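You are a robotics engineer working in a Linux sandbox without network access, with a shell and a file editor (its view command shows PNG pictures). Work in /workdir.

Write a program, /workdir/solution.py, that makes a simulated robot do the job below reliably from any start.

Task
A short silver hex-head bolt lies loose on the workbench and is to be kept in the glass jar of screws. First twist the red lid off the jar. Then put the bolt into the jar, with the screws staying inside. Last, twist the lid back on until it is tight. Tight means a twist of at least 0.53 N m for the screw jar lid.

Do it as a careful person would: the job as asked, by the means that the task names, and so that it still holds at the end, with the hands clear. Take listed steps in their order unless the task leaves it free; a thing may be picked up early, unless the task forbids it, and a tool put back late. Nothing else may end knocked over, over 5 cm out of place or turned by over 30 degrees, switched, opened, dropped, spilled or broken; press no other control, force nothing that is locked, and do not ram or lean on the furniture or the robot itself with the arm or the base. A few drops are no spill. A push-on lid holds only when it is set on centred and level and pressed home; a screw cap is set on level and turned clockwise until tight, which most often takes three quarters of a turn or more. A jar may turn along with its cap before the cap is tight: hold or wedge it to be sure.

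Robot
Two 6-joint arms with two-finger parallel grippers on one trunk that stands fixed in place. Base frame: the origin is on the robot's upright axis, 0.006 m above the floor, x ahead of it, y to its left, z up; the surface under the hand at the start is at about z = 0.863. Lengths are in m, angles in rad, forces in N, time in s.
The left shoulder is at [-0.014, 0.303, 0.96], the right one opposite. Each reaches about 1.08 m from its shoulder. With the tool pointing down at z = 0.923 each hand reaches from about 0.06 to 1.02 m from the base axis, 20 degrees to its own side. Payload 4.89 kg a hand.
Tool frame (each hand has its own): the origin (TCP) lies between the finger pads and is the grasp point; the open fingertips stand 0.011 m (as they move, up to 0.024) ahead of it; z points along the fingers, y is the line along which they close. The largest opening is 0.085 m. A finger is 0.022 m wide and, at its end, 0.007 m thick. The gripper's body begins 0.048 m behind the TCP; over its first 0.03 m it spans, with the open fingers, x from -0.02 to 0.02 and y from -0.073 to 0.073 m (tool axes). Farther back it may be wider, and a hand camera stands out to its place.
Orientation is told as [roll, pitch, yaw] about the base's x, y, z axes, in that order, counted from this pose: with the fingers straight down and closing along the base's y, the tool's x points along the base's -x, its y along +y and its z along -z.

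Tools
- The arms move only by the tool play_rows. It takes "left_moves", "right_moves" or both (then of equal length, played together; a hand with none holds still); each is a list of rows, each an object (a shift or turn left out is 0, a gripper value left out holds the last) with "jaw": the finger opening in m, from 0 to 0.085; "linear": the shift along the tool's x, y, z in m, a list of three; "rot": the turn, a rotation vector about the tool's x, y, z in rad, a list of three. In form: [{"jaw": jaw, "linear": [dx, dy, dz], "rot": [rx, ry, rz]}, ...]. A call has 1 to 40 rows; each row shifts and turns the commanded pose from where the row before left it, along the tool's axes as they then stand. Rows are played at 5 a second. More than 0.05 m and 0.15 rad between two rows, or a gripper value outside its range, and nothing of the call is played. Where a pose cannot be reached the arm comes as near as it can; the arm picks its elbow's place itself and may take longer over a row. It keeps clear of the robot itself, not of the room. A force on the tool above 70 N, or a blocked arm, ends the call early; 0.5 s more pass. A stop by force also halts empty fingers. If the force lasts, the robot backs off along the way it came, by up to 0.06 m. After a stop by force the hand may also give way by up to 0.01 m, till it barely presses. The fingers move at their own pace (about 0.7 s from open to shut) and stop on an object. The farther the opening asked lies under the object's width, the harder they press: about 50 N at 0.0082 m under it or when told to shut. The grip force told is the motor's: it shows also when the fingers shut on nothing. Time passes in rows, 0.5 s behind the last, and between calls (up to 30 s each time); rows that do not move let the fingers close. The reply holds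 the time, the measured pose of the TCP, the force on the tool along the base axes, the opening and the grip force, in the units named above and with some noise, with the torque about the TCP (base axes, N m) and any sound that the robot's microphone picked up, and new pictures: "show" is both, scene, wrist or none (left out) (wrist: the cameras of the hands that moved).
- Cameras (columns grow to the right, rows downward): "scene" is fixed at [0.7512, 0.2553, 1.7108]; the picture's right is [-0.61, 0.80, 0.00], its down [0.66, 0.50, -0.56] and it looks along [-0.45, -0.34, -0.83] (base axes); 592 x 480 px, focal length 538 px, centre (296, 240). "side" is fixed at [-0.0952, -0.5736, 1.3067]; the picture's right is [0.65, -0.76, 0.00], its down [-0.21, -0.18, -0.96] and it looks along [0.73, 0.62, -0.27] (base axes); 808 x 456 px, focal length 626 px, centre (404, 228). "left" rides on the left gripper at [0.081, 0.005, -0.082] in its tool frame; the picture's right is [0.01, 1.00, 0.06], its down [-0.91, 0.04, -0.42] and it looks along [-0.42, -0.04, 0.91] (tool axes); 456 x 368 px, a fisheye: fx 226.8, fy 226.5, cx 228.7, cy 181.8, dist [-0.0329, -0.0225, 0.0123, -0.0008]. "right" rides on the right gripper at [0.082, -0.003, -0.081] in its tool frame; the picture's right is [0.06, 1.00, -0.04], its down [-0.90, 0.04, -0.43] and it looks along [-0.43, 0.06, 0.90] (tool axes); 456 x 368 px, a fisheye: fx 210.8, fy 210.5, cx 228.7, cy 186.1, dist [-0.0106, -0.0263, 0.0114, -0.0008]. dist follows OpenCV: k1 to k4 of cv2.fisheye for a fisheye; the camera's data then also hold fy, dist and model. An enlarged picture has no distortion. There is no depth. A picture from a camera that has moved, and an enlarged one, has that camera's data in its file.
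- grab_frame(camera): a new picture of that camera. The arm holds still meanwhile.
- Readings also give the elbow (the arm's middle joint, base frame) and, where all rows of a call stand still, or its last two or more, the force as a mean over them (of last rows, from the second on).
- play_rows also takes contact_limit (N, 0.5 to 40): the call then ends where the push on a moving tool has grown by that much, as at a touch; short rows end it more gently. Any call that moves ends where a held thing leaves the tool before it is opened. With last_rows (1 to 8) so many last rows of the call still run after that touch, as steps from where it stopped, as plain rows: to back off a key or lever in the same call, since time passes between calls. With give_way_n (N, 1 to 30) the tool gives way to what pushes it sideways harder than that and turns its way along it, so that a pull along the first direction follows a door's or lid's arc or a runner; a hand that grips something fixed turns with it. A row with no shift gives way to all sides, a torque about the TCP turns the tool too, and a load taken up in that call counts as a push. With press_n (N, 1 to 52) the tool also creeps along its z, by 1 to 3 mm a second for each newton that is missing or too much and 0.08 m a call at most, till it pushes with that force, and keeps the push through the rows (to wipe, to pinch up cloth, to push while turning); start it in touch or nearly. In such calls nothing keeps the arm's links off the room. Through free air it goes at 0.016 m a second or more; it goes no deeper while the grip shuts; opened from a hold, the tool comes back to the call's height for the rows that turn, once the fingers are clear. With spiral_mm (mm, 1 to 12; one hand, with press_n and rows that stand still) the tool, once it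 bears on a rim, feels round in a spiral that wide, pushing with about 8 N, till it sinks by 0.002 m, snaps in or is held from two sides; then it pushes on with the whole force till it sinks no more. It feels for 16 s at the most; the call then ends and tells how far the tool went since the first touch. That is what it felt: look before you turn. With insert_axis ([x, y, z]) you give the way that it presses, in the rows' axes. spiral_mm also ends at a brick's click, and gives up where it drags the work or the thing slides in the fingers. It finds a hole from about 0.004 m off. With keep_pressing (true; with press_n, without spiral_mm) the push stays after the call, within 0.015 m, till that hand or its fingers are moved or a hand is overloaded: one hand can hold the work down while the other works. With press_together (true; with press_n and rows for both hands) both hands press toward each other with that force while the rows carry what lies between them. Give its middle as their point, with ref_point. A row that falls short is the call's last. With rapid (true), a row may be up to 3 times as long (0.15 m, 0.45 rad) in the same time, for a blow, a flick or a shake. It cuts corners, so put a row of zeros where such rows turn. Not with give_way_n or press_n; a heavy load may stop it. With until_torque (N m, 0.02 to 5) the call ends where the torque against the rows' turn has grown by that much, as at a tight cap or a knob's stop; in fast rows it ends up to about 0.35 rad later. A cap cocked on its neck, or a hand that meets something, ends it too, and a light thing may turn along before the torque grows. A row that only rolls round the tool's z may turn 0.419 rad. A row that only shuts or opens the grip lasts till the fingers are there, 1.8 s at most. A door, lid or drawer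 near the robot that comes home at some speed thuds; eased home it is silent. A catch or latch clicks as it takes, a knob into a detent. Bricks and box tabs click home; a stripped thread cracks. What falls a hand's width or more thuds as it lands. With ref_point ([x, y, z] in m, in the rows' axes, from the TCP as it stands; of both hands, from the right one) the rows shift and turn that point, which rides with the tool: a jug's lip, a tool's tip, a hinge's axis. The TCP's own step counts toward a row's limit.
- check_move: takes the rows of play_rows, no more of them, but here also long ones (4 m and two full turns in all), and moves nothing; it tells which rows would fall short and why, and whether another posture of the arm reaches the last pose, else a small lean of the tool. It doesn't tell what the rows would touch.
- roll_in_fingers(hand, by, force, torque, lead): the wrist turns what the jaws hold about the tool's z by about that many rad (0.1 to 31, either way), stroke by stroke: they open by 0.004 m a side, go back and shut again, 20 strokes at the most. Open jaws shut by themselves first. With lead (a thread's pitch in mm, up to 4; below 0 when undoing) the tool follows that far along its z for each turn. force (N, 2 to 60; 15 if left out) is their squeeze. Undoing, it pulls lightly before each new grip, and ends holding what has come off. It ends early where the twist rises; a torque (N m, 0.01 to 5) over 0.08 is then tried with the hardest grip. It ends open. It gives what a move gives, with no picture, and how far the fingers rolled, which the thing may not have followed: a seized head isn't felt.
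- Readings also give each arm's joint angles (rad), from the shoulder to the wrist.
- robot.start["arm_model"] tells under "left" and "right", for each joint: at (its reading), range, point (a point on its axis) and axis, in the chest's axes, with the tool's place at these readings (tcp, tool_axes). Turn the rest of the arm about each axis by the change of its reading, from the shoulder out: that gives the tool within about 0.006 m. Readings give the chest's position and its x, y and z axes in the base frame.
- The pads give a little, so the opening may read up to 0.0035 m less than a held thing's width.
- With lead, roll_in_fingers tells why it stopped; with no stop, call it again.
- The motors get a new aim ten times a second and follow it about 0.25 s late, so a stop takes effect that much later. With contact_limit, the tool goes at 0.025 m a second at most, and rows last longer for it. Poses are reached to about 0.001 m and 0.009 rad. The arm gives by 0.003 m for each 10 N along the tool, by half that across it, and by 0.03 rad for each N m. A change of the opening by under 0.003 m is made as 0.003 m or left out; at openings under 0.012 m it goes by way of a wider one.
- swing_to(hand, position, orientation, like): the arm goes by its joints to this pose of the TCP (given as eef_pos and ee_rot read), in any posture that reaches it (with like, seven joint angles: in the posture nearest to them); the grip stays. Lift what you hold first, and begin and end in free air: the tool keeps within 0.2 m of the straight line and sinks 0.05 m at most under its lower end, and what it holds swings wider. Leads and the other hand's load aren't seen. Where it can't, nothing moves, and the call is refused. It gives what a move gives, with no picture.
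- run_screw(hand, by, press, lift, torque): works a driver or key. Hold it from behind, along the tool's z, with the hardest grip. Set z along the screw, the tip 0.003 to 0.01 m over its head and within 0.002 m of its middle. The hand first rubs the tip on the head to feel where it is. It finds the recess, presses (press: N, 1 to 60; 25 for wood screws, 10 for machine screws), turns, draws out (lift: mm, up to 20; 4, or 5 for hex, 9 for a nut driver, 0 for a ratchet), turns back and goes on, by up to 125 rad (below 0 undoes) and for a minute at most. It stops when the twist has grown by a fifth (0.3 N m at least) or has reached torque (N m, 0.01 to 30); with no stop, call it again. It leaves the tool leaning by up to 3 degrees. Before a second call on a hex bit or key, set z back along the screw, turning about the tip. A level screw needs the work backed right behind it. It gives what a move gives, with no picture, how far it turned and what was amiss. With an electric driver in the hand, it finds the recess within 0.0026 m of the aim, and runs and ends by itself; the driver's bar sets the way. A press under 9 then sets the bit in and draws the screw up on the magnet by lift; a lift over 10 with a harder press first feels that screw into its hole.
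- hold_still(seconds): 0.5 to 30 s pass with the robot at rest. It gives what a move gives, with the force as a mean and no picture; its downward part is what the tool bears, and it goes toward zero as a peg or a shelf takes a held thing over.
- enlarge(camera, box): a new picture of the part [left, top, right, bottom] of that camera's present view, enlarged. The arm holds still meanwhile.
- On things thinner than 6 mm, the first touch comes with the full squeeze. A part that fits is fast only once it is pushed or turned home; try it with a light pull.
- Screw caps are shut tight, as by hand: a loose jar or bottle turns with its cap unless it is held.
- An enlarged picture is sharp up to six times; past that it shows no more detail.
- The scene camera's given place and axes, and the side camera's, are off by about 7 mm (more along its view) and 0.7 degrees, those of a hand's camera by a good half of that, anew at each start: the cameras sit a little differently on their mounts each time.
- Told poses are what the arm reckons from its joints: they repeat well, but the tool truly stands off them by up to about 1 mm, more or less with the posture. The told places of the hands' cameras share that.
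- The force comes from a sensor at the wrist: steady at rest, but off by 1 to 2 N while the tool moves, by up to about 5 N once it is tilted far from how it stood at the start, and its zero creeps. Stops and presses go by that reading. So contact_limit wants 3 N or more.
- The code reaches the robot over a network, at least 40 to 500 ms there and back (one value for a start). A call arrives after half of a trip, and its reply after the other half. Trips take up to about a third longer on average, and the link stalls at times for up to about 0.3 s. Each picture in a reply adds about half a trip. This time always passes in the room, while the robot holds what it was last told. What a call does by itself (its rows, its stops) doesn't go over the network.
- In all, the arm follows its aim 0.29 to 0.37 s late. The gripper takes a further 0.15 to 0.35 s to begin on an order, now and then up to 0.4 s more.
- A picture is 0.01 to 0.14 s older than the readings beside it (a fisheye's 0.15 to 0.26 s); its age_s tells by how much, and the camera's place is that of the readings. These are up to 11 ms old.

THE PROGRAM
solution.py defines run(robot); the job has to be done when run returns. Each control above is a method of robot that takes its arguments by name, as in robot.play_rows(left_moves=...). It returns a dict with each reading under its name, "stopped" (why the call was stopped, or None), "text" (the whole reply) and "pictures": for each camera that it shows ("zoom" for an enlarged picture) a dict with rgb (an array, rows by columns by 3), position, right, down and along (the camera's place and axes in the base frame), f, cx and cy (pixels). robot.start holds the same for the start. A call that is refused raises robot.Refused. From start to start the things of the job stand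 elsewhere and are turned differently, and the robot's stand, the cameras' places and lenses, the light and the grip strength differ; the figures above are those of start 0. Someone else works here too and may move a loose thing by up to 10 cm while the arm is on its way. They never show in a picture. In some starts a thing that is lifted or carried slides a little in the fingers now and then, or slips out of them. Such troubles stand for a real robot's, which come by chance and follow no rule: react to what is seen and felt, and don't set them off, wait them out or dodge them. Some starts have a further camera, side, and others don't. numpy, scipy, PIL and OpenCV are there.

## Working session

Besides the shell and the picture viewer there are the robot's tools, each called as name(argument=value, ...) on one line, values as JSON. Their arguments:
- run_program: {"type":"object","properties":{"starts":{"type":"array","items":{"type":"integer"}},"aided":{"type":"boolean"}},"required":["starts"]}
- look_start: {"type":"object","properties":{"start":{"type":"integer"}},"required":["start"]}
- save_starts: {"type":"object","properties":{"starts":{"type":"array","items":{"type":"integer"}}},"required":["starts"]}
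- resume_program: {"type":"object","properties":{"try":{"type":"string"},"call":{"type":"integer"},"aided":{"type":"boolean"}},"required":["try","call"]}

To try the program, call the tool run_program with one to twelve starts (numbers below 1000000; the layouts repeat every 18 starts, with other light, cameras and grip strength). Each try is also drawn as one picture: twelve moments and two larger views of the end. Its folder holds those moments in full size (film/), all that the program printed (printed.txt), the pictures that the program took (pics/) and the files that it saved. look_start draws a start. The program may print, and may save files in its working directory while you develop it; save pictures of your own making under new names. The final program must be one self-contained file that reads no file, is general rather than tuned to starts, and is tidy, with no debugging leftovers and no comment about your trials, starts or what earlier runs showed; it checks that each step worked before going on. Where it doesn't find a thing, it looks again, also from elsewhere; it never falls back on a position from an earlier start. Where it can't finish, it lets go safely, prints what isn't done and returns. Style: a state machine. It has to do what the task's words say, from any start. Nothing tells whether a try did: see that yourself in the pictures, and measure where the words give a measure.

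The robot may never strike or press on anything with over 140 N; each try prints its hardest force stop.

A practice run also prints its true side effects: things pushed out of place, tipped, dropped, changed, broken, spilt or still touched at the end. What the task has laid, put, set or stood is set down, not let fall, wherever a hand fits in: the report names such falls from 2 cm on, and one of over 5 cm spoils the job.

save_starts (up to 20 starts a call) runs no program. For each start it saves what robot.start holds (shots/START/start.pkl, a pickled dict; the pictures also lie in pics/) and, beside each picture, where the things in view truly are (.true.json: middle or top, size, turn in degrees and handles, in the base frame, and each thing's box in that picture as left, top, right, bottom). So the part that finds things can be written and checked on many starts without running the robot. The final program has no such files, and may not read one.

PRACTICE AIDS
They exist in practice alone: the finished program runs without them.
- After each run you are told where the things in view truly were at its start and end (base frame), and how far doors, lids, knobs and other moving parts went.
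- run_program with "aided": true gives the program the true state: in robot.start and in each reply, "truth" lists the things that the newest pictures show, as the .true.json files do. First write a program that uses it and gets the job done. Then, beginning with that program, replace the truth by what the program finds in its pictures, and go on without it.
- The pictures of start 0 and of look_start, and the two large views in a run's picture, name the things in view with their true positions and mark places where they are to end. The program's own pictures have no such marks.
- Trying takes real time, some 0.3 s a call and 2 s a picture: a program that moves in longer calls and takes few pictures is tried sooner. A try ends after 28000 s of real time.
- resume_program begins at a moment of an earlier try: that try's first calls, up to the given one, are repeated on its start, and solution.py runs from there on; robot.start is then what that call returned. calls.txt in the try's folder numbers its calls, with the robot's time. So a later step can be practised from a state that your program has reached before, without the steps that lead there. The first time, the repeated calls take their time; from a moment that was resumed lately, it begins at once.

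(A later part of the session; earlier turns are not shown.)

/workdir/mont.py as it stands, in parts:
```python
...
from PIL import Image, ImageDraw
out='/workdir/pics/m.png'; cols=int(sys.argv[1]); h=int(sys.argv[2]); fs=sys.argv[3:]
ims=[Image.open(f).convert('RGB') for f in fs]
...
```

View /workdir/runs/010_start0/film.png

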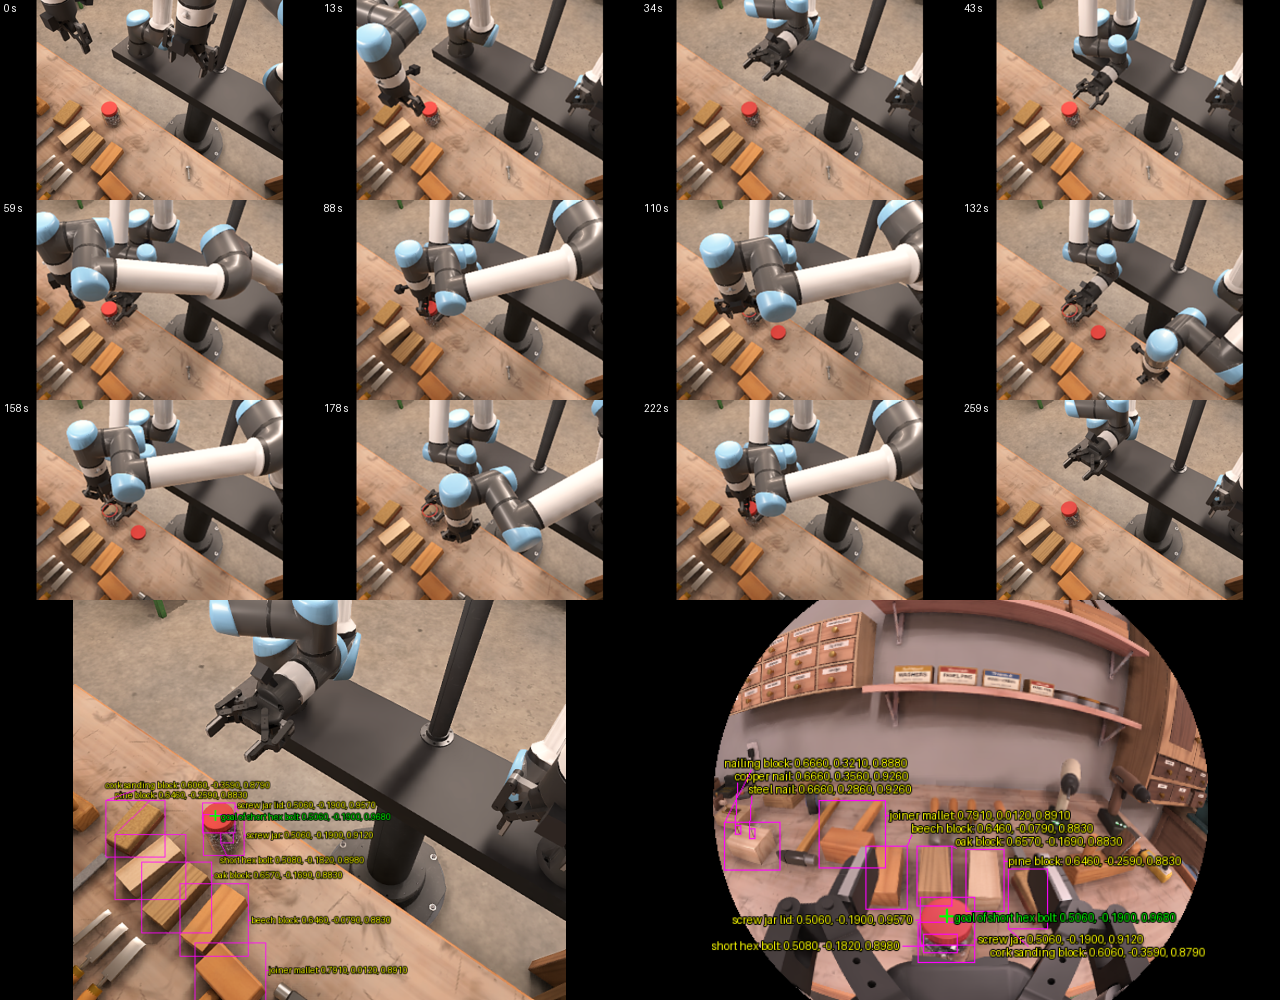

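run_program(starts=[1,2,3,4,5,6,7,8,9,10,11,12], aided=true)

```text
start 1: the program ran to its end; ended at 283 s after 133 calls; force stops 0; side effects: none; picture: runs/011_start1/film.png
truly, at the start (base frame, m): screw jar middle [0.42, -0.247, 0.925], turned 34.0 degrees; short hex bolt middle [0.459, 0.03, 0.884], turned 51.0 degrees; screw jar lid middle [0.42, -0.247, 0.97], turned 34.0 degrees; cordless screwdriver bit middle [0.663, -0.482, 1.041], turned to -0.0 degrees (shut 0.0, open 360.0); cork sanding block middle [0.546, -0.4, 0.892], turned 5.0 degrees; wooden smoothing plane middle [0.588, -0.605, 0.931], turned 90.0 degrees; pine block middle [0.595, -0.304, 0.896], turned -11.0 degrees; cordless drill bit middle [0.621, -0.751, 1.041], turned to 0.0 degrees (shut 0.0, open 360.0); beech block middle [0.611, -0.125, 0.896], turned -1.0 degrees; oak block middle [0.603, -0.215, 0.896], turned -3.0 degrees
truly, at the end (base frame, m): screw jar middle [0.421, -0.248, 0.925], turned 35.0 degrees; short hex bolt middle [0.424, -0.241, 0.908], turned 76.0 degrees; screw jar lid middle [0.421, -0.248, 0.97], turned 107.0 degrees; oak block middle [0.603, -0.215, 0.896], turned -3.0 degrees; pine block middle [0.595, -0.304, 0.896], turned -11.0 degrees; cork sanding block middle [0.546, -0.4, 0.892], turned 5.0 degrees; beech block middle [0.611, -0.125, 0.896], turned -1.0 degrees; cordless screwdriver bit middle [0.663, -0.482, 1.041], turned to -0.0 degrees (shut 0.0, open 360.0); copper nail middle [0.669, 0.307, 0.939], slid to 0.0 (shut 0.0, open 0.021); steel nail middle [0.663, 0.237, 0.939], slid to 0.0 (shut 0.0, open 0.021); nailing block middle [0.666, 0.272, 0.901], turned 85.0 degrees
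truly, parts that move: cordless screwdriver bit turns from 0 (shut) to 360 (open) degrees: -0 at the start, -0 to -0 on the way, -0 at the end; cordless drill bit turns from 0 (shut) to 360 (open) degrees: 0 at the start, 0 to 0 on the way, 0 at the end; copper nail slides from 0 (shut) to 21 (open) mm: 0 at the start, 0 to 0 on the way, 0 at the end; steel nail slides from 0 (shut) to 21 (open) mm: 0 at the start, 0 to 0 on the way, 0 at the end; joiner bench fixings drawer slides from 0 (shut) to 336 (open) mm: 0 at the start, 0 to 0 on the way, 0 at the end; joiner bench bit drawer slides from 0 (shut) to 336 (open) mm: 0 at the start, 0 to 0 on the way, 0 at the end; joiner bench marking drawer slides from 0 (shut) to 336 (open) mm: 0 at the start, 0 to 0 on the way, 0 at the end
Done: the bolt is in the jar and the lid is tight.

start 2: the program ran to its end; ended at 278 s after 193 calls; force stops 0; side effects: none; picture: runs/011_start2/film.png
truly, at the start (base frame, m): screw jar middle [0.501, 0.032, 0.92], turned 70.0 degrees; short hex bolt middle [0.677, 0.156, 0.88], turned 160.0 degrees; screw jar lid middle [0.501, 0.032, 0.965], turned 70.0 degrees
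truly, at the end (base frame, m): screw jar middle [0.501, 0.033, 0.92], turned 69.0 degrees; short hex bolt middle [0.667, 0.159, 0.894], turned -66.0 degrees; screw jar lid middle [0.585, -0.08, 0.879], turned 31.0 degrees; beech block middle [0.806, 0.039, 0.891], turned 10.0 degrees; oak block middle [0.815, -0.05, 0.891], turned 8.0 degrees
truly, parts that move: joiner bench bit drawer slides from 0 (shut) to 336 (open) mm: 0 at the start, 0 to 0 on the way, 0 at the end; steel nail slides from 0 (shut) to 21 (open) mm: 0 at the start, 0 to 0 on the way, 0 at the end; copper nail slides from 0 (shut) to 21 (open) mm: 0 at the start, 0 to 0 on the way, 0 at the end; walnut peg slides from 0 (shut) to 21 (open) mm: 0 at the start, 0 to 0 on the way, 0 at the end; joiner bench marking drawer slides from 0 (shut) to 336 (open) mm: 0 at the start, 0 to 0 on the way, 0 at the end; small wedge drawer slides from 0 (shut) to 115 (open) mm: 0 at the start, 0 to 0 on the way, 0 at the end
Stopped because the step 'locate bolt' keeps failing. Not done: putting the bolt in, tightening the lid.

start 3: the program ran to its end; ended at 251 s after 118 calls; force stops 0; side effects: none; picture: runs/011_start3/film.png
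truly, at the start (base frame, m): screw jar middle [0.487, -0.042, 0.916], turned -4.0 degrees; short hex bolt middle [0.543, 0.345, 0.876], turned 102.0 degrees; screw jar lid middle [0.487, -0.042, 0.961], turned -4.0 degrees; steel nail middle [0.735, 0.346, 0.93], slid to 0.0 (shut 0.0, open 0.021); copper nail middle [0.732, 0.416, 0.93], slid to 0.0 (shut 0.0, open 0.021); nailing block middle [0.733, 0.381, 0.892], turned 93.0 degrees; oak block middle [0.738, -0.109, 0.887], turned 4.0 degrees; beech block middle [0.733, -0.02, 0.887], turned 7.0 degrees; pine block middle [0.742, -0.199, 0.887], turned -3.0 degrees
truly, at the end (base frame, m): screw jar middle [0.487, -0.042, 0.916], turned -4.0 degrees; short hex bolt middle [0.491, -0.034, 0.902], turned 99.0 degrees; screw jar lid middle [0.487, -0.042, 0.961], turned 60.0 degrees; beech block middle [0.733, -0.02, 0.887], turned 7.0 degrees; oak block middle [0.738, -0.109, 0.887], turned 4.0 degrees; pine block middle [0.742, -0.199, 0.887], turned -3.0 degrees; cork sanding block middle [0.707, -0.301, 0.883], turned 13.0 degrees
truly, parts that move: steel nail slides from 0 (shut) to 21 (open) mm: 0 at the start, 0 to 0 on the way, 0 at the end; copper nail slides from 0 (shut) to 21 (open) mm: 0 at the start, 0 to 0 on the way, 0 at the end; cordless screwdriver bit turns from 0 (shut) to 360 (open) degrees: -0 at the start, -0 to -0 on the way, -0 at the end; joiner bench bit drawer slides from 0 (shut) to 336 (open) mm: 0 at the start, 0 to 0 on the way, 0 at the end; joiner bench fixings drawer slides from 0 (shut) to 336 (open) mm: 0 at the start, 0 to 0 on the way, 0 at the end; joiner bench marking drawer slides from 0 (shut) to 336 (open) mm: 0 at the start, 0 to 0 on the way, 0 at the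 end; zinc hinge screw head turns from 0 (shut) to 2880 (open) degrees: 0 at the start, 0 to 0 on the way, 0 at the end; zinc hinge screw slides from 0 (shut) to 16 (open) mm: 0 at the start, 0 to 0 on the way, 0 at the end
Done: the bolt is in the jar and the lid is tight.

start 4: the program ran to its end; ended at 271 s after 131 calls; force stops 0; side effects: none; picture: runs/011_start4/film.png
truly, at the start (base frame, m): screw jar middle [0.486, -0.072, 0.916], turned -137.0 degrees; short hex bolt middle [0.624, 0.118, 0.875], turned 141.0 degrees; screw jar lid middle [0.486, -0.072, 0.961], turned -137.0 degrees; cordless screwdriver bit middle [0.729, -0.411, 1.032], turned to -0.0 degrees (shut 0.0, open 360.0); pine block middle [0.651, -0.237, 0.887], turned -7.0 degrees; cork sanding block middle [0.608, -0.336, 0.883], turned 8.0 degrees; oak block middle [0.655, -0.147, 0.887], turned 0.0 degrees; beech block middle [0.658, -0.057, 0.887], turned 2.0 degrees; wooden smoothing plane middle [0.661, -0.538, 0.922], turned 93.0 degrees
truly, at the end (base frame, m): screw jar middle [0.485, -0.072, 0.916], turned -139.0 degrees; short hex bolt middle [0.48, -0.066, 0.901], turned 117.0 degrees; screw jar lid middle [0.485, -0.072, 0.961], turned -79.0 degrees; oak block middle [0.655, -0.147, 0.887], turned 0.0 degrees; beech block middle [0.658, -0.057, 0.887], turned 2.0 degrees; pine block middle [0.651, -0.237, 0.887], turned -7.0 degrees; cork sanding block middle [0.608, -0.336, 0.883], turned 8.0 degrees; joiner mallet middle [0.806, 0.029, 0.895], turned 173.0 degrees; steel nail middle [0.69, 0.307, 0.93], slid to 0.0 (shut 0.0, open 0.021); copper nail middle [0.692, 0.377, 0.93], slid to 0.0 (shut 0.0, open 0.021); cordless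 screwdriver bit middle [0.729, -0.411, 1.032], turned to -0.0 degrees (shut 0.0, open 360.0)
truly, parts that move: cordless screwdriver bit turns from 0 (shut) to 360 (open) degrees: -0 at the start, -0 to -0 on the way, -0 at the end; steel nail slides from 0 (shut) to 21 (open) mm: 0 at the start, 0 to 0 on the way, 0 at the end; copper nail slides from 0 (shut) to 21 (open) mm: 0 at the start, 0 to 0 on the way, 0 at the end; joiner bench bit drawer slides from 0 (shut) to 336 (open) mm: 0 at the start, 0 to 0 on the way, 0 at the end; joiner bench marking drawer slides from 0 (shut) to 336 (open) mm: 0 at the start, 0 to 0 on the way, 0 at the end; walnut peg slides from 0 (shut) to 21 (open) mm: 0 at the start, 0 to 0 on the way, 0 at the end
Done: the bolt is in the jar and the lid is tight.

start 5: the program ran to its end; ended at 248 s after 149 calls; force stops 0; side effects: none; picture: runs/011_start5/film.png
truly, at the start (base frame, m): screw jar middle [0.529, 0.017, 0.917], turned -99.0 degrees; short hex bolt middle [0.534, 0.183, 0.876], turned -110.0 degrees; screw jar lid middle [0.529, 0.017, 0.962], turned -99.0 degrees
truly, at the end (base frame, m): screw jar middle [0.529, 0.016, 0.917], turned -99.0 degrees; short hex bolt middle [0.523, 0.022, 0.903], turned 129.0 degrees; screw jar lid middle [0.568, -0.096, 0.876], turned -129.0 degrees; beech block middle [0.801, -0.159, 0.888], turned 3.0 degrees
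truly, parts that move: steel nail slides from 0 (shut) to 21 (open) mm: 0 at the start, 0 to 0 on the way, 0 at the end; joiner bench bit drawer slides from 0 (shut) to 336 (open) mm: 0 at the start, 0 to 0 on the way, 0 at the end; copper nail slides from 0 (shut) to 21 (open) mm: 0 at the start, 0 to 0 on the way, 0 at the end; joiner bench marking drawer slides from 0 (shut) to 336 (open) mm: 0 at the start, 0 to 0 on the way, 0 at the end; walnut peg slides from 0 (shut) to 21 (open) mm: 0 at the start, 0 to 0 on the way, 0 at the end; small toy wheel drawer slides from 0 (shut) to 115 (open) mm: 0 at the start, 0 to 0 on the way, 0 at the end; small knob drawer slides from 0 (shut) to 115 (open) mm: 0 at the start, 0 to 0 on the way, 0 at the end
Stopped because the bolt wasn't found again. Not done: putting the bolt in, tightening the lid.

start 6: the program ran to its end; ended at 281 s after 117 calls; force stops 0; side effects: none; picture: runs/011_start6/film.png
truly, at the start (base frame, m): screw jar middle [0.587, 0.004, 0.925], turned 162.0 degrees; short hex bolt middle [0.617, 0.187, 0.884], turned 169.0 degrees; screw jar lid middle [0.587, 0.004, 0.97], turned 162.0 degrees; oak block middle [0.654, -0.216, 0.896], turned -2.0 degrees; pine block middle [0.647, -0.306, 0.896], turned -10.0 degrees; beech block middle [0.684, -0.127, 0.896], turned -10.0 degrees; cork sanding block middle [0.6, -0.403, 0.892], turned 6.0 degrees; cordless screwdriver bit middle [0.719, -0.483, 1.041], turned to -0.0 degrees (shut 0.0, open 360.0); joiner mallet middle [0.751, -0.036, 0.991], turned -9.0 degrees; copper nail middle [0.662, 0.34, 0.938], slid to 0.0 (shut 0.0, open 0.021); steel nail middle [0.716, 0.295, 0.938], slid to 0.0 (shut 0.0, open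 0.021); panel pins box middle [0.934, -0.264, 1.251], turned -90.0 degrees; washers box middle [0.939, -0.152, 1.251], turned -95.0 degrees; nailing block middle [0.689, 0.318, 0.901], turned 140.0 degrees; wood screws box middle [0.927, -0.382, 1.251], turned -100.0 degrees
truly, at the end (base frame, m): screw jar middle [0.588, 0.003, 0.925], turned 160.0 degrees; short hex bolt middle [0.581, 0.009, 0.913], turned 118.0 degrees; screw jar lid middle [0.588, 0.003, 0.97], turned 41.0 degrees; beech block middle [0.684, -0.127, 0.896], turned -10.0 degrees; joiner mallet middle [0.751, -0.036, 0.991], turned -9.0 degrees; oak block middle [0.654, -0.216, 0.896], turned -2.0 degrees; cross-pein hammer middle [0.828, 0.097, 0.888], turned 179.0 degrees; pine block middle [0.647, -0.306, 0.896], turned -10.0 degrees; copper nail middle [0.662, 0.34, 0.938], slid to 0.0 (shut 0.0, open 0.021); steel nail middle [0.716, 0.295, 0.938], slid to 0.0 (shut 0.0, open 0.021); nailing block middle [0.689, 0.318, 0.901], turned 140.0 degrees
truly, parts that move: cordless screwdriver bit turns from 0 (shut) to 360 (open) degrees: -0 at the start, -0 to -0 on the way, -0 at the end; copper nail slides from 0 (shut) to 21 (open) mm: 0 at the start, 0 to 0 on the way, 0 at the end; steel nail slides from 0 (shut) to 21 (open) mm: 0 at the start, 0 to 0 on the way, 0 at the end; small wedge drawer slides from 0 (shut) to 115 (open) mm: 0 at the start, 0 to 0 on the way, 0 at the end; walnut peg slides from 0 (shut) to 21 (open) mm: 0 at the start, 0 to 0 on the way, 0 at the end; small knob drawer slides from 0 (shut) to 115 (open) mm: 0 at the start, 0 to 0 on the way, 0 at the end; joiner bench marking drawer slides from 0 (shut) to 336 (open) mm: 0 at the start, 0 to 0 on the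 way, 0 at the end; zinc hinge screw head turns from 0 (shut) to 2880 (open) degrees: 0 at the start, 0 to 0 on the way, 0 at the end
Done: the bolt is in the jar and the lid is tight.

start 7: the program ran to its end; ended at 122 s after 61 calls; force stops 0; side effects: none; picture: runs/011_start7/film.png
truly, at the start (base frame, m): screw jar middle [0.613, 0.095, 0.922], turned 22.0 degrees; short hex bolt middle [0.642, 0.176, 0.881], turned 143.0 degrees; copper nail middle [0.79, 0.334, 0.936], slid to 0.0 (shut 0.0, open 0.021); screw jar lid middle [0.613, 0.095, 0.967], turned 22.0 degrees; steel nail middle [0.798, 0.265, 0.936], slid to 0.0 (shut 0.0, open 0.021); nailing block middle [0.794, 0.3, 0.898], turned 96.0 degrees; bench brush middle [0.526, 0.625, 0.897], turned 31.0 degrees; hinge board middle [0.764, 0.59, 0.897], turned 96.0 degrees
truly, at the end (base frame, m): screw jar middle [0.613, 0.096, 0.922], turned 21.0 degrees; short hex bolt middle [0.642, 0.176, 0.881], turned 143.0 degrees; screw jar lid middle [0.535, 0.24, 0.881], turned 1.0 degrees; steel nail middle [0.798, 0.265, 0.936], slid to 0.0 (shut 0.0, open 0.021); beech block middle [0.815, -0.1, 0.893], turned 10.0 degrees; joiner mallet middle [0.89, 0.004, 0.988], turned 1.0 degrees; nailing block middle [0.794, 0.3, 0.898], turned 96.0 degrees; copper nail middle [0.79, 0.334, 0.936], slid to 0.0 (shut 0.0, open 0.021); cross-pein hammer middle [0.942, 0.149, 0.885], turned -171.0 degrees; oak block middle [0.824, -0.19, 0.893], turned 8.0 degrees
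truly, parts that move: copper nail slides from 0 (shut) to 21 (open) mm: 0 at the start, 0 to 0 on the way, 0 at the end; steel nail slides from 0 (shut) to 21 (open) mm: 0 at the start, 0 to 0 on the way, 0 at the end; joiner bench bit drawer slides from 0 (shut) to 336 (open) mm: 0 at the start, 0 to 0 on the way, 0 at the end; small wedge drawer slides from 0 (shut) to 115 (open) mm: 0 at the start, 0 to 0 on the way, 0 at the end; walnut peg slides from 0 (shut) to 21 (open) mm: 0 at the start, 0 to 0 on the way, 0 at the end; small jig knob drawer slides from 0 (shut) to 115 (open) mm: 0 at the start, 0 to 0 on the way, 0 at the end; zinc hinge screw head turns from 0 (shut) to 2880 (open) degrees: 0 at the start, 0 to 0 on the way, 0 at the end
Stopped because the left hand has no clear way. Not done: putting the bolt in, tightening the lid.

start 8: the program ran to its end; ended at 305 s after 117 calls; force stops 0; side effects: none; picture: runs/011_start8/film.png
truly, at the start (base frame, m): screw jar middle [0.399, -0.143, 0.918], turned 90.0 degrees; short hex bolt middle [0.488, -0.045, 0.877], turned 70.0 degrees; screw jar lid middle [0.399, -0.143, 0.963], turned 90.0 degrees; cordless screwdriver bit middle [0.684, -0.433, 1.034], turned to -0.0 degrees (shut 0.0, open 360.0); cork sanding block middle [0.562, -0.359, 0.885], turned 9.0 degrees; pine block middle [0.592, -0.257, 0.889], turned 4.0 degrees; oak block middle [0.588, -0.168, 0.889], turned 2.0 degrees; beech block middle [0.61, -0.08, 0.889], turned 2.0 degrees; wooden smoothing plane middle [0.617, -0.56, 0.924], turned 94.0 degrees; joiner mallet middle [0.757, 0.008, 0.896], turned 174.0 degrees; steel nail middle [0.639, 0.284, 0.931], slid to 0.0 (shut 0.0, open 0.021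)
truly, at the end (base frame, m): screw jar middle [0.398, -0.144, 0.918], turned 89.0 degrees; short hex bolt middle [0.397, -0.136, 0.904], turned 84.0 degrees; screw jar lid middle [0.398, -0.144, 0.963], turned 149.0 degrees; oak block middle [0.588, -0.168, 0.889], turned 2.0 degrees; pine block middle [0.592, -0.257, 0.889], turned 4.0 degrees; beech block middle [0.61, -0.08, 0.889], turned 2.0 degrees; steel nail middle [0.639, 0.284, 0.931], slid to 0.0 (shut 0.0, open 0.021); copper nail middle [0.641, 0.354, 0.931], slid to 0.0 (shut 0.0, open 0.021); cork sanding block middle [0.562, -0.359, 0.885], turned 9.0 degrees; nailing block middle [0.64, 0.319, 0.894], turned 89.0 degrees
truly, parts that move: cordless screwdriver bit turns from 0 (shut) to 360 (open) degrees: -0 at the start, -0 to -0 on the way, -0 at the end; steel nail slides from 0 (shut) to 21 (open) mm: 0 at the start, 0 to 0 on the way, 0 at the end; joiner bench bit drawer slides from 0 (shut) to 336 (open) mm: 0 at the start, 0 to 0 on the way, 0 at the end; joiner bench fixings drawer slides from 0 (shut) to 336 (open) mm: 0 at the start, 0 to 0 on the way, 0 at the end; joiner bench marking drawer slides from 0 (shut) to 336 (open) mm: 0 at the start, 0 to 0 on the way, 0 at the end; copper nail slides from 0 (shut) to 21 (open) mm: 0 at the start, 0 to 0 on the way, 0 at the end; cordless screwdriver trigger slides from 0 (shut) to 8 (open) mm: -0 at the start, -0 to -0 on the way, -0 at the end
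Done: the bolt is in the jar and the lid is tight.

start 9: the program ran to its end; ended at 326 s after 151 calls; force stops 0; side effects: none; picture: runs/011_start9/film.png
truly, at the start (base frame, m): screw jar middle [0.595, -0.142, 0.91], turned 152.0 degrees; short hex bolt middle [0.415, 0.299, 0.869], turned 176.0 degrees; screw jar lid middle [0.595, -0.142, 0.955], turned 152.0 degrees; steel nail middle [0.694, 0.382, 0.924], slid to 0.0 (shut 0.0, open 0.021); copper nail middle [0.686, 0.452, 0.924], slid to 0.0 (shut 0.0, open 0.021); cordless screwdriver bit middle [0.833, -0.323, 1.026], turned to -0.0 degrees (shut 0.0, open 360.0); nailing block middle [0.69, 0.417, 0.886], turned 96.0 degrees; cork sanding block middle [0.703, -0.265, 0.877], turned 16.0 degrees; pine block middle [0.732, -0.162, 0.881], turned 1.0 degrees; joiner mallet middle [0.847, 0.123, 0.889], turned -179.0 degrees; beech block middle [0.713, 0.017, 0.881], turned 10.0 degrees; cross-pein hammer middle [0.839, 0.267, 0.873], turned -171.0 degrees; oak block middle [0.711, -0.07, 0.881], turned 9.0 degrees
truly, at the end (base frame, m): screw jar middle [0.594, -0.143, 0.91], turned 153.0 degrees; short hex bolt middle [0.587, -0.142, 0.891], turned 171.0 degrees; screw jar lid middle [0.594, -0.143, 0.955], turned -138.0 degrees; pine block middle [0.732, -0.162, 0.881], turned 1.0 degrees; cork sanding block middle [0.703, -0.265, 0.877], turned 16.0 degrees; oak block middle [0.711, -0.07, 0.881], turned 9.0 degrees; beech block middle [0.713, 0.017, 0.881], turned 10.0 degrees; cordless screwdriver bit middle [0.833, -0.323, 1.026], turned to -0.0 degrees (shut 0.0, open 360.0); steel nail middle [0.694, 0.382, 0.924], slid to 0.0 (shut 0.0, open 0.021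); wooden smoothing plane middle [0.784, -0.458, 0.916], turned 101.0 degrees; copper nail middle [0.686, 0.452, 0.924], slid to 0.0 (shut 0.0, open 0.021); joiner mallet middle [0.847, 0.123, 0.889], turned -179.0 degrees
truly, parts that move: steel nail slides from 0 (shut) to 21 (open) mm: 0 at the start, 0 to 0 on the way, 0 at the end; copper nail slides from 0 (shut) to 21 (open) mm: 0 at the start, 0 to 0 on the way, 0 at the end; cordless screwdriver bit turns from 0 (shut) to 360 (open) degrees: -0 at the start, -0 to -0 on the way, -0 at the end; cordless screwdriver trigger slides from 0 (shut) to 8 (open) mm: -0 at the start, -0 to -0 on the way, -0 at the end
Done: the bolt is in the jar and the lid is tight.

start 10: the program ran to its end; ended at 283 s after 129 calls; force stops 0; side effects: none; picture: runs/011_start10/film.png
truly, at the start (base frame, m): screw jar middle [0.456, -0.045, 0.926], turned 46.0 degrees; short hex bolt middle [0.597, 0.288, 0.885], turned 163.0 degrees; screw jar lid middle [0.456, -0.045, 0.971], turned 46.0 degrees; steel nail middle [0.785, 0.333, 0.94], slid to 0.0 (shut 0.0, open 0.021); copper nail middle [0.789, 0.403, 0.94], slid to 0.0 (shut 0.0, open 0.021)
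truly, at the end (base frame, m): screw jar middle [0.455, -0.046, 0.926], turned 45.0 degrees; short hex bolt middle [0.451, -0.038, 0.909], turned 147.0 degrees; screw jar lid middle [0.455, -0.046, 0.971], turned 106.0 degrees; oak block middle [0.738, -0.12, 0.897], turned -2.0 degrees; pine block middle [0.733, -0.21, 0.897], turned -9.0 degrees; cork sanding block middle [0.687, -0.307, 0.893], turned 7.0 degrees
truly, parts that move: steel nail slides from 0 (shut) to 21 (open) mm: 0 at the start, 0 to 0 on the way, 0 at the end; copper nail slides from 0 (shut) to 21 (open) mm: 0 at the start, 0 to 0 on the way, 0 at the end; joiner bench bit drawer slides from 0 (shut) to 336 (open) mm: 0 at the start, 0 to 0 on the way, 0 at the end; cordless screwdriver bit turns from 0 (shut) to 360 (open) degrees: -0 at the start, -0 to -0 on the way, -0 at the end; joiner bench marking drawer slides from 0 (shut) to 336 (open) mm: 0 at the start, 0 to 0 on the way, 0 at the end; zinc hinge screw head turns from 0 (shut) to 2880 (open) degrees: 0 at the start, 0 to 0 on the way, 0 at the end; walnut peg slides from 0 (shut) to 21 (open) mm: 0 at the start, 0 to 0 on the way, 0 at the end
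Done: the bolt is in the jar and the lid is tight.

start 11: the program ran to its end; ended at 396 s after 157 calls; force stops 0; side effects: none; picture: runs/011_start11/film.png
truly, at the start (base frame, m): screw jar middle [0.462, -0.19, 0.923], turned -172.0 degrees; short hex bolt middle [0.596, 0.393, 0.882], turned 130.0 degrees; screw jar lid middle [0.462, -0.19, 0.968], turned -172.0 degrees; cordless screwdriver bit middle [0.828, -0.395, 1.039], turned to -0.0 degrees (shut 0.0, open 360.0); cork sanding block middle [0.709, -0.316, 0.89], turned 7.0 degrees; pine block middle [0.755, -0.219, 0.894], turned -9.0 degrees
truly, at the end (base frame, m): screw jar middle [0.462, -0.19, 0.923], turned -170.0 degrees; short hex bolt middle [0.454, -0.185, 0.911], turned 119.0 degrees; screw jar lid middle [0.462, -0.19, 0.968], turned 69.0 degrees; cork sanding block middle [0.709, -0.316, 0.89], turned 7.0 degrees; pine block middle [0.755, -0.219, 0.894], turned -9.0 degrees; oak block middle [0.76, -0.129, 0.894], turned -2.0 degrees
truly, parts that move: cordless screwdriver bit turns from 0 (shut) to 360 (open) degrees: -0 at the start, -0 to -0 on the way, -0 at the end; joiner bench bit drawer slides from 0 (shut) to 336 (open) mm: 0 at the start, 0 to 0 on the way, 0 at the end; joiner bench fixings drawer slides from 0 (shut) to 336 (open) mm: 0 at the start, 0 to 0 on the way, 0 at the end; copper nail slides from 0 (shut) to 21 (open) mm: 0 at the start, 0 to 0 on the way, 0 at the end; steel nail slides from 0 (shut) to 21 (open) mm: 0 at the start, 0 to 0 on the way, 0 at the end; joiner bench marking drawer slides from 0 (shut) to 336 (open) mm: 0 at the start, 0 to 0 on the way, 0 at the end; zinc hinge screw head turns from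 0 (shut) to 2880 (open) degrees: 0 at the start, 0 to 0 on the way, 0 at the end; zinc hinge screw slides from 0 (shut) to 16 (open) mm: 0 at the start, 0 to 0 on the way, 0 at the end
Done: the bolt is in the jar and the lid is tight.

start 12: the program ran to its end; ended at 293 s after 131 calls; force stops 0; side effects: none; picture: runs/011_start12/film.png
truly, at the start (base frame, m): screw jar middle [0.484, -0.305, 0.911], turned 177.0 degrees; short hex bolt middle [0.592, 0.239, 0.87], turned -109.0 degrees; screw jar lid middle [0.484, -0.305, 0.956], turned 177.0 degrees; cork sanding block middle [0.675, -0.431, 0.878], turned 6.0 degrees; cordless screwdriver bit middle [0.794, -0.511, 1.027], turned to -0.0 degrees (shut 0.0, open 360.0)
truly, at the end (base frame, m): screw jar middle [0.483, -0.305, 0.911], turned 176.0 degrees; short hex bolt middle [0.479, -0.312, 0.9], turned -122.0 degrees; screw jar lid middle [0.483, -0.305, 0.956], turned 86.0 degrees; cork sanding block middle [0.675, -0.431, 0.878], turned 6.0 degrees; pine block middle [0.723, -0.334, 0.882], turned -10.0 degrees; oak block middle [0.729, -0.244, 0.882], turned -3.0 degrees; beech block middle [0.736, -0.155, 0.882], turned 0.0 degrees
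truly, parts that move: cordless screwdriver bit turns from 0 (shut) to 360 (open) degrees: -0 at the start, -0 to -0 on the way, -0 at the end; joiner bench fixings drawer slides from 0 (shut) to 336 (open) mm: 0 at the start, 0 to 0 on the way, 0 at the end; joiner bench bit drawer slides from 0 (shut) to 336 (open) mm: 0 at the start, 0 to 0 on the way, 0 at the end; steel nail slides from 0 (shut) to 21 (open) mm: 0 at the start, 0 to 0 on the way, 0 at the end; joiner bench marking drawer slides from 0 (shut) to 336 (open) mm: 0 at the start, 0 to 0 on the way, 0 at the end; walnut peg slides from 0 (shut) to 21 (open) mm: 0 at the start, 0 to 0 on the way, 0 at the end; copper nail slides from 0 (shut) to 21 (open) mm: 0 at the start, 0 to 0 on the way, 0 at the end
Done: the bolt is in the jar and the lid is tight.
```

```bash
cd /workdir && cat > lg <<'E'
#!/bin/bash
# lg RUN START [v] : short log
d=/workdir/runs/$(printf %03d $((10#$1)))_start$2
if [ "$3" = v ]; then sed -E 's/ +jar\[/ J[/; s/stopped in row ([0-9]+) \([a-z]+ hand\): the force on the tool changed[^J]*/TOUCH\1 /; s/, /,/g; s/0\././g' $d/log.txt | cut -c1-250; else grep -v '^  \.' $d/log.txt | sed -E 's/ +jar\[[^]]*\][^ ]*//; s/, /,/g; s/ +/ /g; s/([^0-9])0\./\1./g' | cut -c1-200; fi
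E
./lg 11 2 | sed -n '/locate_bolt/,$p' | head -50; echo; ./lg 11 5 | sed -n '/insert_bolt/,$p' | tr '\n' ';'; echo; ./lg 11 7 | tail -12; grep -h '^added' runs/011*/log.txt | tr '\n' ';'; grep '!' runs/011*/log.txt | cut -c1-250
```

```text
STATE locate_bolt #52 t=117.5 bolt[.677,.156,.88]y160t0 lid[.585,-.08,.879]y31t0
boltfit .9104 .7957
measured fit_bolt [.6777 .1567 .8767 2.7694]
STATE take_bolt #55 t=122.5 bolt[.677,.156,.88]y160t0 lid[.585,-.08,.879]y31t0
pinch [ . . -.0004]
STATE insert_bolt #60 t=136.7 bolt[.678,.157,.91]y158t0 lid[.585,-.08,.879]y31t0
 !EXTRA #62 {'heard': 'thud'} stopped in row 6 (left hand): the held thing left the tool; the commanded pose is now the measured one
STATE recover #62 t=140.3 bolt[.667,.159,.894]y-66t94 lid[.585,-.08,.879]y31t0
STATE look_into_jar #63 t=143.3 bolt[.667,.159,.894]y-66t94 lid[.585,-.08,.879]y31t0
measured fit_circle [.5006 .0319 .9567]
added .1819 .0567
STATE locate_bolt #67 t=149.1 bolt[.667,.159,.894]y-66t94 lid[.585,-.08,.879]y31t0
boltfit .4645 .4337
measured fit_bolt None
boltfit .5189 .4607
boltfit .7180 .6527
boltfit .6770 .6554
boltfit .6076 .5368
boltfit .5546 .4690
boltfit .5536 .4991
boltfit .7090 .6393
boltfit .8417 .7839
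STATE locate_bolt #84 t=166.8 bolt[.667,.159,.894]y-66t94 lid[.585,-.08,.879]y31t0
boltfit .4692 .3861
measured fit_bolt None
boltfit .4677 .3856
boltfit .7126 .6405
boltfit .0432 .0269
boltfit .6521 .5585
boltfit .6106 .5830
boltfit .5212 .5032
boltfit .5315 .4740
boltfit .7107 .6418
boltfit .8416 .7888
STATE locate_bolt #102 t=184.0 bolt[.667,.159,.894]y-66t94 lid[.585,-.08,.879]y31t0
boltfit .4725 .3838
measured fit_bolt None
boltfit .4743 .3826
boltfit .7084 .6401
boltfit .1025 .0232
boltfit .6473 .6049
boltfit .5890 .4841
boltfit .6014 .5769
boltfit .7087 .6408
boltfit .8410 .7900
STATE locate_bolt #118 t=199.0 bolt[.667,.159,.894]y-66t94 lid[.585,-.08,.879]y31t0
boltfit .4673 .3833
measured fit_bolt None
boltfit .4688 .3793
boltfit .7126 .6443

STATE insert_bolt #74 t=161.4 bolt[.565,.178,.906]y151t1 lid[.568,-.096,.876]y-129t0;release .0880;STATE look_into_jar #83 t=182.7 bolt[.524,.023,.904]y128t30 lid[.568,-.096,.876]y-129t0;measured fit_circle [.5287 .0162 .9525];added .9623 .5933;STATE locate_bolt #87 t=187.2 bolt[.524,.023,.904]y128t30 lid[.568,-.096,.876]y-129t0;boltfit .1383 .1273;measured fit_bolt None;boltfit .5803 .5079;boltfit .5466 .5296;boltfit .6285 .5843;boltfit .6189 .5288;boltfit .5269 .4618;boltfit .6213 .6073;boltfit .6278 .5754;boltfit .4760 .4618;boltfit .6198 .5278;boltfit .5650 .4401;boltfit .6519 .5539;boltfit .6291 .6140;boltfit .6524 .6392;boltfit .6076 .5196;boltfit .6548 .5819;boltfit .6106 .5202;boltfit .7188 .5881;boltfit .5876 .5290;boltfit .6301 .6116;boltfit .6650 .6046;boltfit .3290 .2936;boltfit .5797 .5355;boltfit .6217 .5057;boltfit .6373 .6194;boltfit .7167 .6237;boltfit .6470 .4254;boltfit .4929 .4388;boltfit .6069 .5927;boltfit .5278 .5210;boltfit .6225 .5303;boltfit .2006 .1731;boltfit .5399 .4914;boltfit .6338 .6216;boltfit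 .4914 .4692;STATE end #149 t=247.6 bolt[.523,.022,.903]y129t28 lid[.568,-.096,.876]y-129t0;cpu 15.9246;
measured fit_circle [.611 .0937 .9744]
measured fit_circle [.6167 .0943 .9744]
calibrated [ .6136 .096 -.0017 .003 ] [ . . . -. -. .]
STATE park_lid #44 t=88.2 bolt[.642,.176,.881]y143t0 lid[.613,.095,.993]y0t0
STATE look_into_jar #48 t=99.4 bolt[.642,.176,.881]y143t0 lid[.535,.24,.881]y1t0
measured fit_circle [.6134 .096 .9574]
STATE locate_bolt #52 t=103.9 bolt[.642,.176,.881]y143t0 lid[.535,.24,.881]y1t0
boltfit .8722 .7597
measured fit_bolt [.6433 .1764 .8774 2.4749]
STATE take_bolt #56 t=108.7 bolt[.642,.176,.881]y143t0 lid[.535,.24,.881]y1t0
STATE end #61 t=121.5 bolt[.642,.176,.881]y143t0 lid[.535,.24,.881]y1t0
cpu 3.7260
added 1.1039 0.5414;added 0.9986 0.4127;added 0.1062 0.0573;added 1.0177 0.4751;added 1.0474 0.4608;added 0.1819 0.0567;added 1.1902 0.5144;added 1.0516 0.6308;added 0.9623 0.5933;added 0.9699 0.4089;added 1.0805 0.5602;added 1.0870 0.3822;runs/011_start11/log.txt:  !EXTRA #74 {} stopped in row 16 (left hand): the held thing left the tool; the commanded pose is now the measured one
runs/011_start2/log.txt:  !EXTRA #62 {'heard': 'thud'} stopped in row 6 (left hand): the held thing left the tool; the commanded pose is now the measured one
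```

```bash
cd /workdir && ./lg 11 2 v | sed -n '/STATE take_bolt/,/STATE look_into/p' | head -14 | sed -E 's/J\[[^]]*\][^ ]*//; s/ +lid.*//'; echo; ./lg 11 11 v | sed -n '/STATE locate_bolt/,/STATE take_lid/p' | grep -v boltfit | sed -E 's/J\[[^]]*\][^ ]*//; s/ +lid.*//' | cut -c1-170 | head -50
cat > pv.py <<'E'
import sys,pickle,cv2,numpy as np
# pv.py COLS H run:start:filter ... ; filter = comma list of call numbers or state name
cols,H=int(sys.argv[1]),int(sys.argv[2]); ims=[]
for a in sys.argv[3:]:
    r,s,f=a.split(':'); V=pickle.load(open(f'/workdir/runs/{int(r):03d}_start{s}/views.pkl','rb'))
    for n,st,cam,c,d,t in V:
        if (f[0].isdigit() and str(n) in f.split(',')) or (st==f and c=='zoom'):
            im=cv2.imdecode(d['rgb'],1)[...,::-1]; k=H/max(im.shape[:2]); im=cv2.resize(im,None,fx=k,fy=k,interpolation=cv2.INTER_AREA)
            o=np.zeros((H,H,3),np.uint8); o[:im.shape[0],:im.shape[1]]=im[:H,:H]
            cv2.putText(o,f'{s}#{n} {cam}',(2,14),0,.5,(255,255,255),1); ims.append(o)
while len(ims)%cols: ims.append(ims[0]*0)
cv2.imwrite('/workdir/pics/m.png',np.vstack([np.hstack(ims[i:i+cols]) for i in range(0,len(ims),cols)]))
E
python3 pv.py 4 360 11:5:look_into_jar 11:8:look_into_jar 11:2:70,84 11:1:seat_lid 11:3:seat_lid
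```

```text
STATE take_bolt  #55 t=122.5  bolt[.677,.156,.88]y160t0
  .56 126.6 l n10 [.6557,.1656,.9207] q6 2.976 w.0255 g.1 f[1.6,-.1,1.6] tz.03  bolt[.677,.156,.88]y160t0
  .57 131.4 l n23 [.6547,.1656,.8954] q6 2.976 w.0255 g.0 f[1.4,-.4,2.4] tz.07 TOUCH20  bolt[.677,.156,.88]y160t0
pinch [ .      .     -.0004]
  .58 132.6 l n1 [.6549,.1655,.8966] q6 2.976 w.0255 g.0 f[1.2,-.1,2.1] tz.05  bolt[.677,.156,.88]y160t0
  .59 135.2 l n3 [.6549,.1655,.8967] q6 2.976 w.0101 g86.1 f[1.0,-.6,2.3] tz.09  bolt[.678,.157,.88]y158t0
  .60 136.7 l n3 [.6549,.1655,.9269] q6 2.976 w.0101 g86.5 f[1.0,.0,1.6] tz.02  bolt[.678,.157,.91]y158t0
STATE insert_bolt  #60 t=136.7  bolt[.678,.157,.91]y158t0
  .61 138.2 l n3 [.6549,.1655,.9564] q6 2.976 w.0101 g87.2 f[1.4,-.2,1.2] tz.02  bolt[.678,.157,.939]y158t0
  .62 14.3 l n15 [.6283,.1427,1.0515] q6 2.974 w.0 g69.2 f[1.3,.5,1.5] tz-.04 stopped in row 6 (left hand): the held thing left the tool; the commanded pose is now the measured one  bolt[.667,.159,.894]y-66t94
  !EXTRA #62 {'heard': 'thud'} stopped in row 6 (left hand): the held thing left the tool; the commanded pose is now the measured one
STATE recover  #62 t=14.3  bolt[.667,.159,.894]y-66t94
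  .63 143.3 l n10 [.6277,.143,1.1116] q6 2.974 w.0 g68.8 f[1.2,.5,1.4] tz-.04  bolt[.667,.159,.894]y-66t94
STATE look_into_jar  #63 t=143.3  bolt[.667,.159,.894]y-66t94

STATE locate_bolt  #51 t=132.2  bolt[.596,.393,.882]y130t0
  .52 138.0 l n17 [.5344,.4407,.9993] q6 2.114 w.0768 g.0 f[.1,-.2,.2] tz.02  bolt[.596,.393,.882]y130t0
  .53 139.7 l n3 [.5359,.441,.9992] q6 2.114 w.0768 g.1 f[-.1,-.5,.0] tz.02  bolt[.596,.393,.882]y130t0
measured fit_bolt [.5958 .3925 .879  2.2483]
STATE relay_bolt  #55 t=139.7  bolt[.596,.393,.882]y130t0
  .56 143.4 l n6 [.5928,.3959,.9231] q6 2.044 w.0256 g.1 f[.3,.3,.6] tz.0  bolt[.596,.393,.882]y130t0
  .57 148.4 l n23 [.5931,.3954,.8973] q6 2.044 w.0256 g.0 f[.4,-.3,.6] tz.02 TOUCH20  bolt[.596,.393,.882]y130t0
pinch [ .      .     -.0007]
  .58 149.7 l n1 [.5931,.3954,.8982] q6 2.044 w.0256 g.1 f[.3,.2,.1] tz.01  bolt[.596,.393,.882]y130t0
  .59 152.2 l n3 [.593,.3953,.8983] q6 2.044 w.01 g88.8 f[.3,.0,.3] tz.01  bolt[.596,.393,.882]y129t0
  .60 153.9 l n3 [.5933,.3954,.929] q6 2.044 w.01 g37.1 f[.3,.0,-1.0] tz.0  bolt[.596,.393,.912]y129t0
  .61 156.7 l n8 [.5478,.4009,.9181] q6 2.71 w.01 g88.8 f[.4,-.3,.1] tz.03  bolt[.552,.401,.901]y169t0
  .62 161.0 l n21 [.5482,.4007,.8989] q6 2.71 w.01 g89.0 f[.2,.5,.6] tz.02 TOUCH17  bolt[.552,.401,.882]y169t0
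  .63 163.3 l n3 [.5482,.4006,.8989] q6 2.71 w.0264 g.1 f[-.1,.4,.7] tz.02  bolt[.552,.401,.882]y169t0
  .64 165.0 l n3 [.5479,.4005,.9387] q6 2.71 w.0264 g.0 f[.3,.0,-.1] tz.01  bolt[.552,.401,.882]y169t0
STATE locate_bolt  #64 t=165.0  bolt[.552,.401,.882]y169t0
  .65 167.1 l n5 [.4711,.4129,.9984] q6 2.655 w.0264 g.0 f[.6,-.3,-.5] tz-.01  bolt[.552,.401,.882]y169t0
measured fit_bolt [.5529 .4005 .879  2.9379]
STATE take_bolt  #67 t=167.1  bolt[.552,.401,.882]y169t0
  .68 171.8 l n10 [.5305,.405,.9223] q6 2.587 w.0264 g.1 f[1.1,-2.7,2.3] tz.32  bolt[.552,.401,.882]y169t0
  .69 176.8 l n23 [.5293,.4051,.8977] q6 2.585 w.0264 g.0 f[1.2,-2.6,2.7] tz.34 TOUCH21  bolt[.552,.401,.882]y169t0
pinch [ .      .     -.0004]
  .70 178.0 l n1 [.5291,.4051,.8987] q6 2.585 w.0264 g.1 f[.9,-2.7,1.8] tz.31  bolt[.552,.401,.882]y169t0
  .71 18.3 l n3 [.5291,.4051,.8987] q6 2.585 w.01 g88.8 f[.9,-2.7,1.9] tz.29  bolt[.552,.401,.882]y168t0
  .72 182.1 l n3 [.5296,.4052,.9293] q6 2.585 w.01 g88.3 f[1.1,-2.7,.7] tz.29  bolt[.553,.401,.913]y168t0
STATE insert_bolt  #72 t=182.1  bolt[.553,.401,.913]y168t0
  .73 183.8 l n3 [.5297,.4051,.9593] q6 2.585 w.01 g89.0 f[1.0,-3.0,1.3] tz.33  bolt[.553,.401,.943]y168t0
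  .74 187.9 l n27 [.4879,.0473,1.0161] q6 2.717 w.0 g62.2 f[-.8,-.3,1.7] tz.05 stopped in row 16 (left hand): the held thing left the tool; the commanded pose is now the 
  !EXTRA #74 {} stopped in row 16 (left hand): the held thing left the tool; the commanded pose is now the measured one
STATE recover  #74 t=187.9  bolt[.498,.086,.882]y132t0
  .75 191.0 l n10 [.4881,.0472,1.0762] q6 2.717 w.0 g61.8 f[-.2,-.6,1.0] tz.04  bolt[.498,.086,.882]y132t0
STATE look_into_jar  #75 t=191.0  bolt[.498,.086,.882]y132t0
  .76 195.0 l n14 [.519,-.1408,1.0784] q6 1.396 w.0 g62.2 f[.0,.3,-.1] tz.0  bolt[.498,.086,.882]y132t0
  .77 196.7 l n3 [.5194,-.1388,1.0789] q6 1.395 w.0 g62.5 f[.1,.2,-.1] tz.02  bolt[.498,.086,.882]y132t0
measured fit_circle [ .4609 -.19    .959 ]
added .1062 .0573
STATE locate_bolt  #79 t=196.7  bolt[.498,.086,.882]y132t0
  .80 205.5 l n31 [.4115,.0596,.9975] q6 -2.784 w.0 g62.5 f[.2,-.4,.4] tz.0  bolt[.498,.086,.882]y132t0
  .81 207.2 l n3 [.4121,.0605,.9986] q6 -2.789 w.0 g62.6 f[.5,-.2,.0] tz.01  bolt[.498,.086,.882]y132t0
measured fit_bolt [ .4972  .0856  .879  -.9051]
  .84 21.4 l n3 [.4199,.0984,.999] q6 -2.866 w.0 g62.0 f[.2,-.5,-.2] tz.0  bolt[.498,.086,.882]y132t0
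measured fit_bolt [.498  .0858 .879  2.2983]
STATE take_bolt  #86 t=21.4  bolt[.498,.086,.882]y132t0
  .87 221.1 l n40 [.4798,.1032,.9269] q6 2.375 w.026 g.0 f[-.9,-1.5,4.4] tz.24  bolt[.498,.086,.882]y132t0
  .88 223.2 l n5 [.4824,.1033,.9224] q6 2.639 w.026 g.0 f[-.9,-1.7,3.9] tz.25  bolt[.498,.086,.882]y132t0
  .89 228.2 l n23 [.4815,.1037,.8977] q6 2.637 w.026 g.1 f[.1,-2.0,4.7] tz.18 TOUCH20  bolt[.498,.086,.882]y132t0
pinch [ .      .     -.0004]
  .90 229.4 l n1 [.4815,.104,.8988] q6 2.639 w.026 g.1 f[-.3,-2.2,4.0] tz.24  bolt[.498,.086,.882]y132t0
  .91 231.9 l n3 [.4815,.104,.8988] q6 2.637 w.01 g88.6 f[-.4,-2.0,3.7] tz.22  bolt[.499,.086,.882]y131t0
  .92 233.6 l n3 [.4814,.1037,.9287] q6 2.639 w.01 g88.5 f[-.6,-1.7,2.7] tz.19  bolt[.499,.086,.912]y131t0
```

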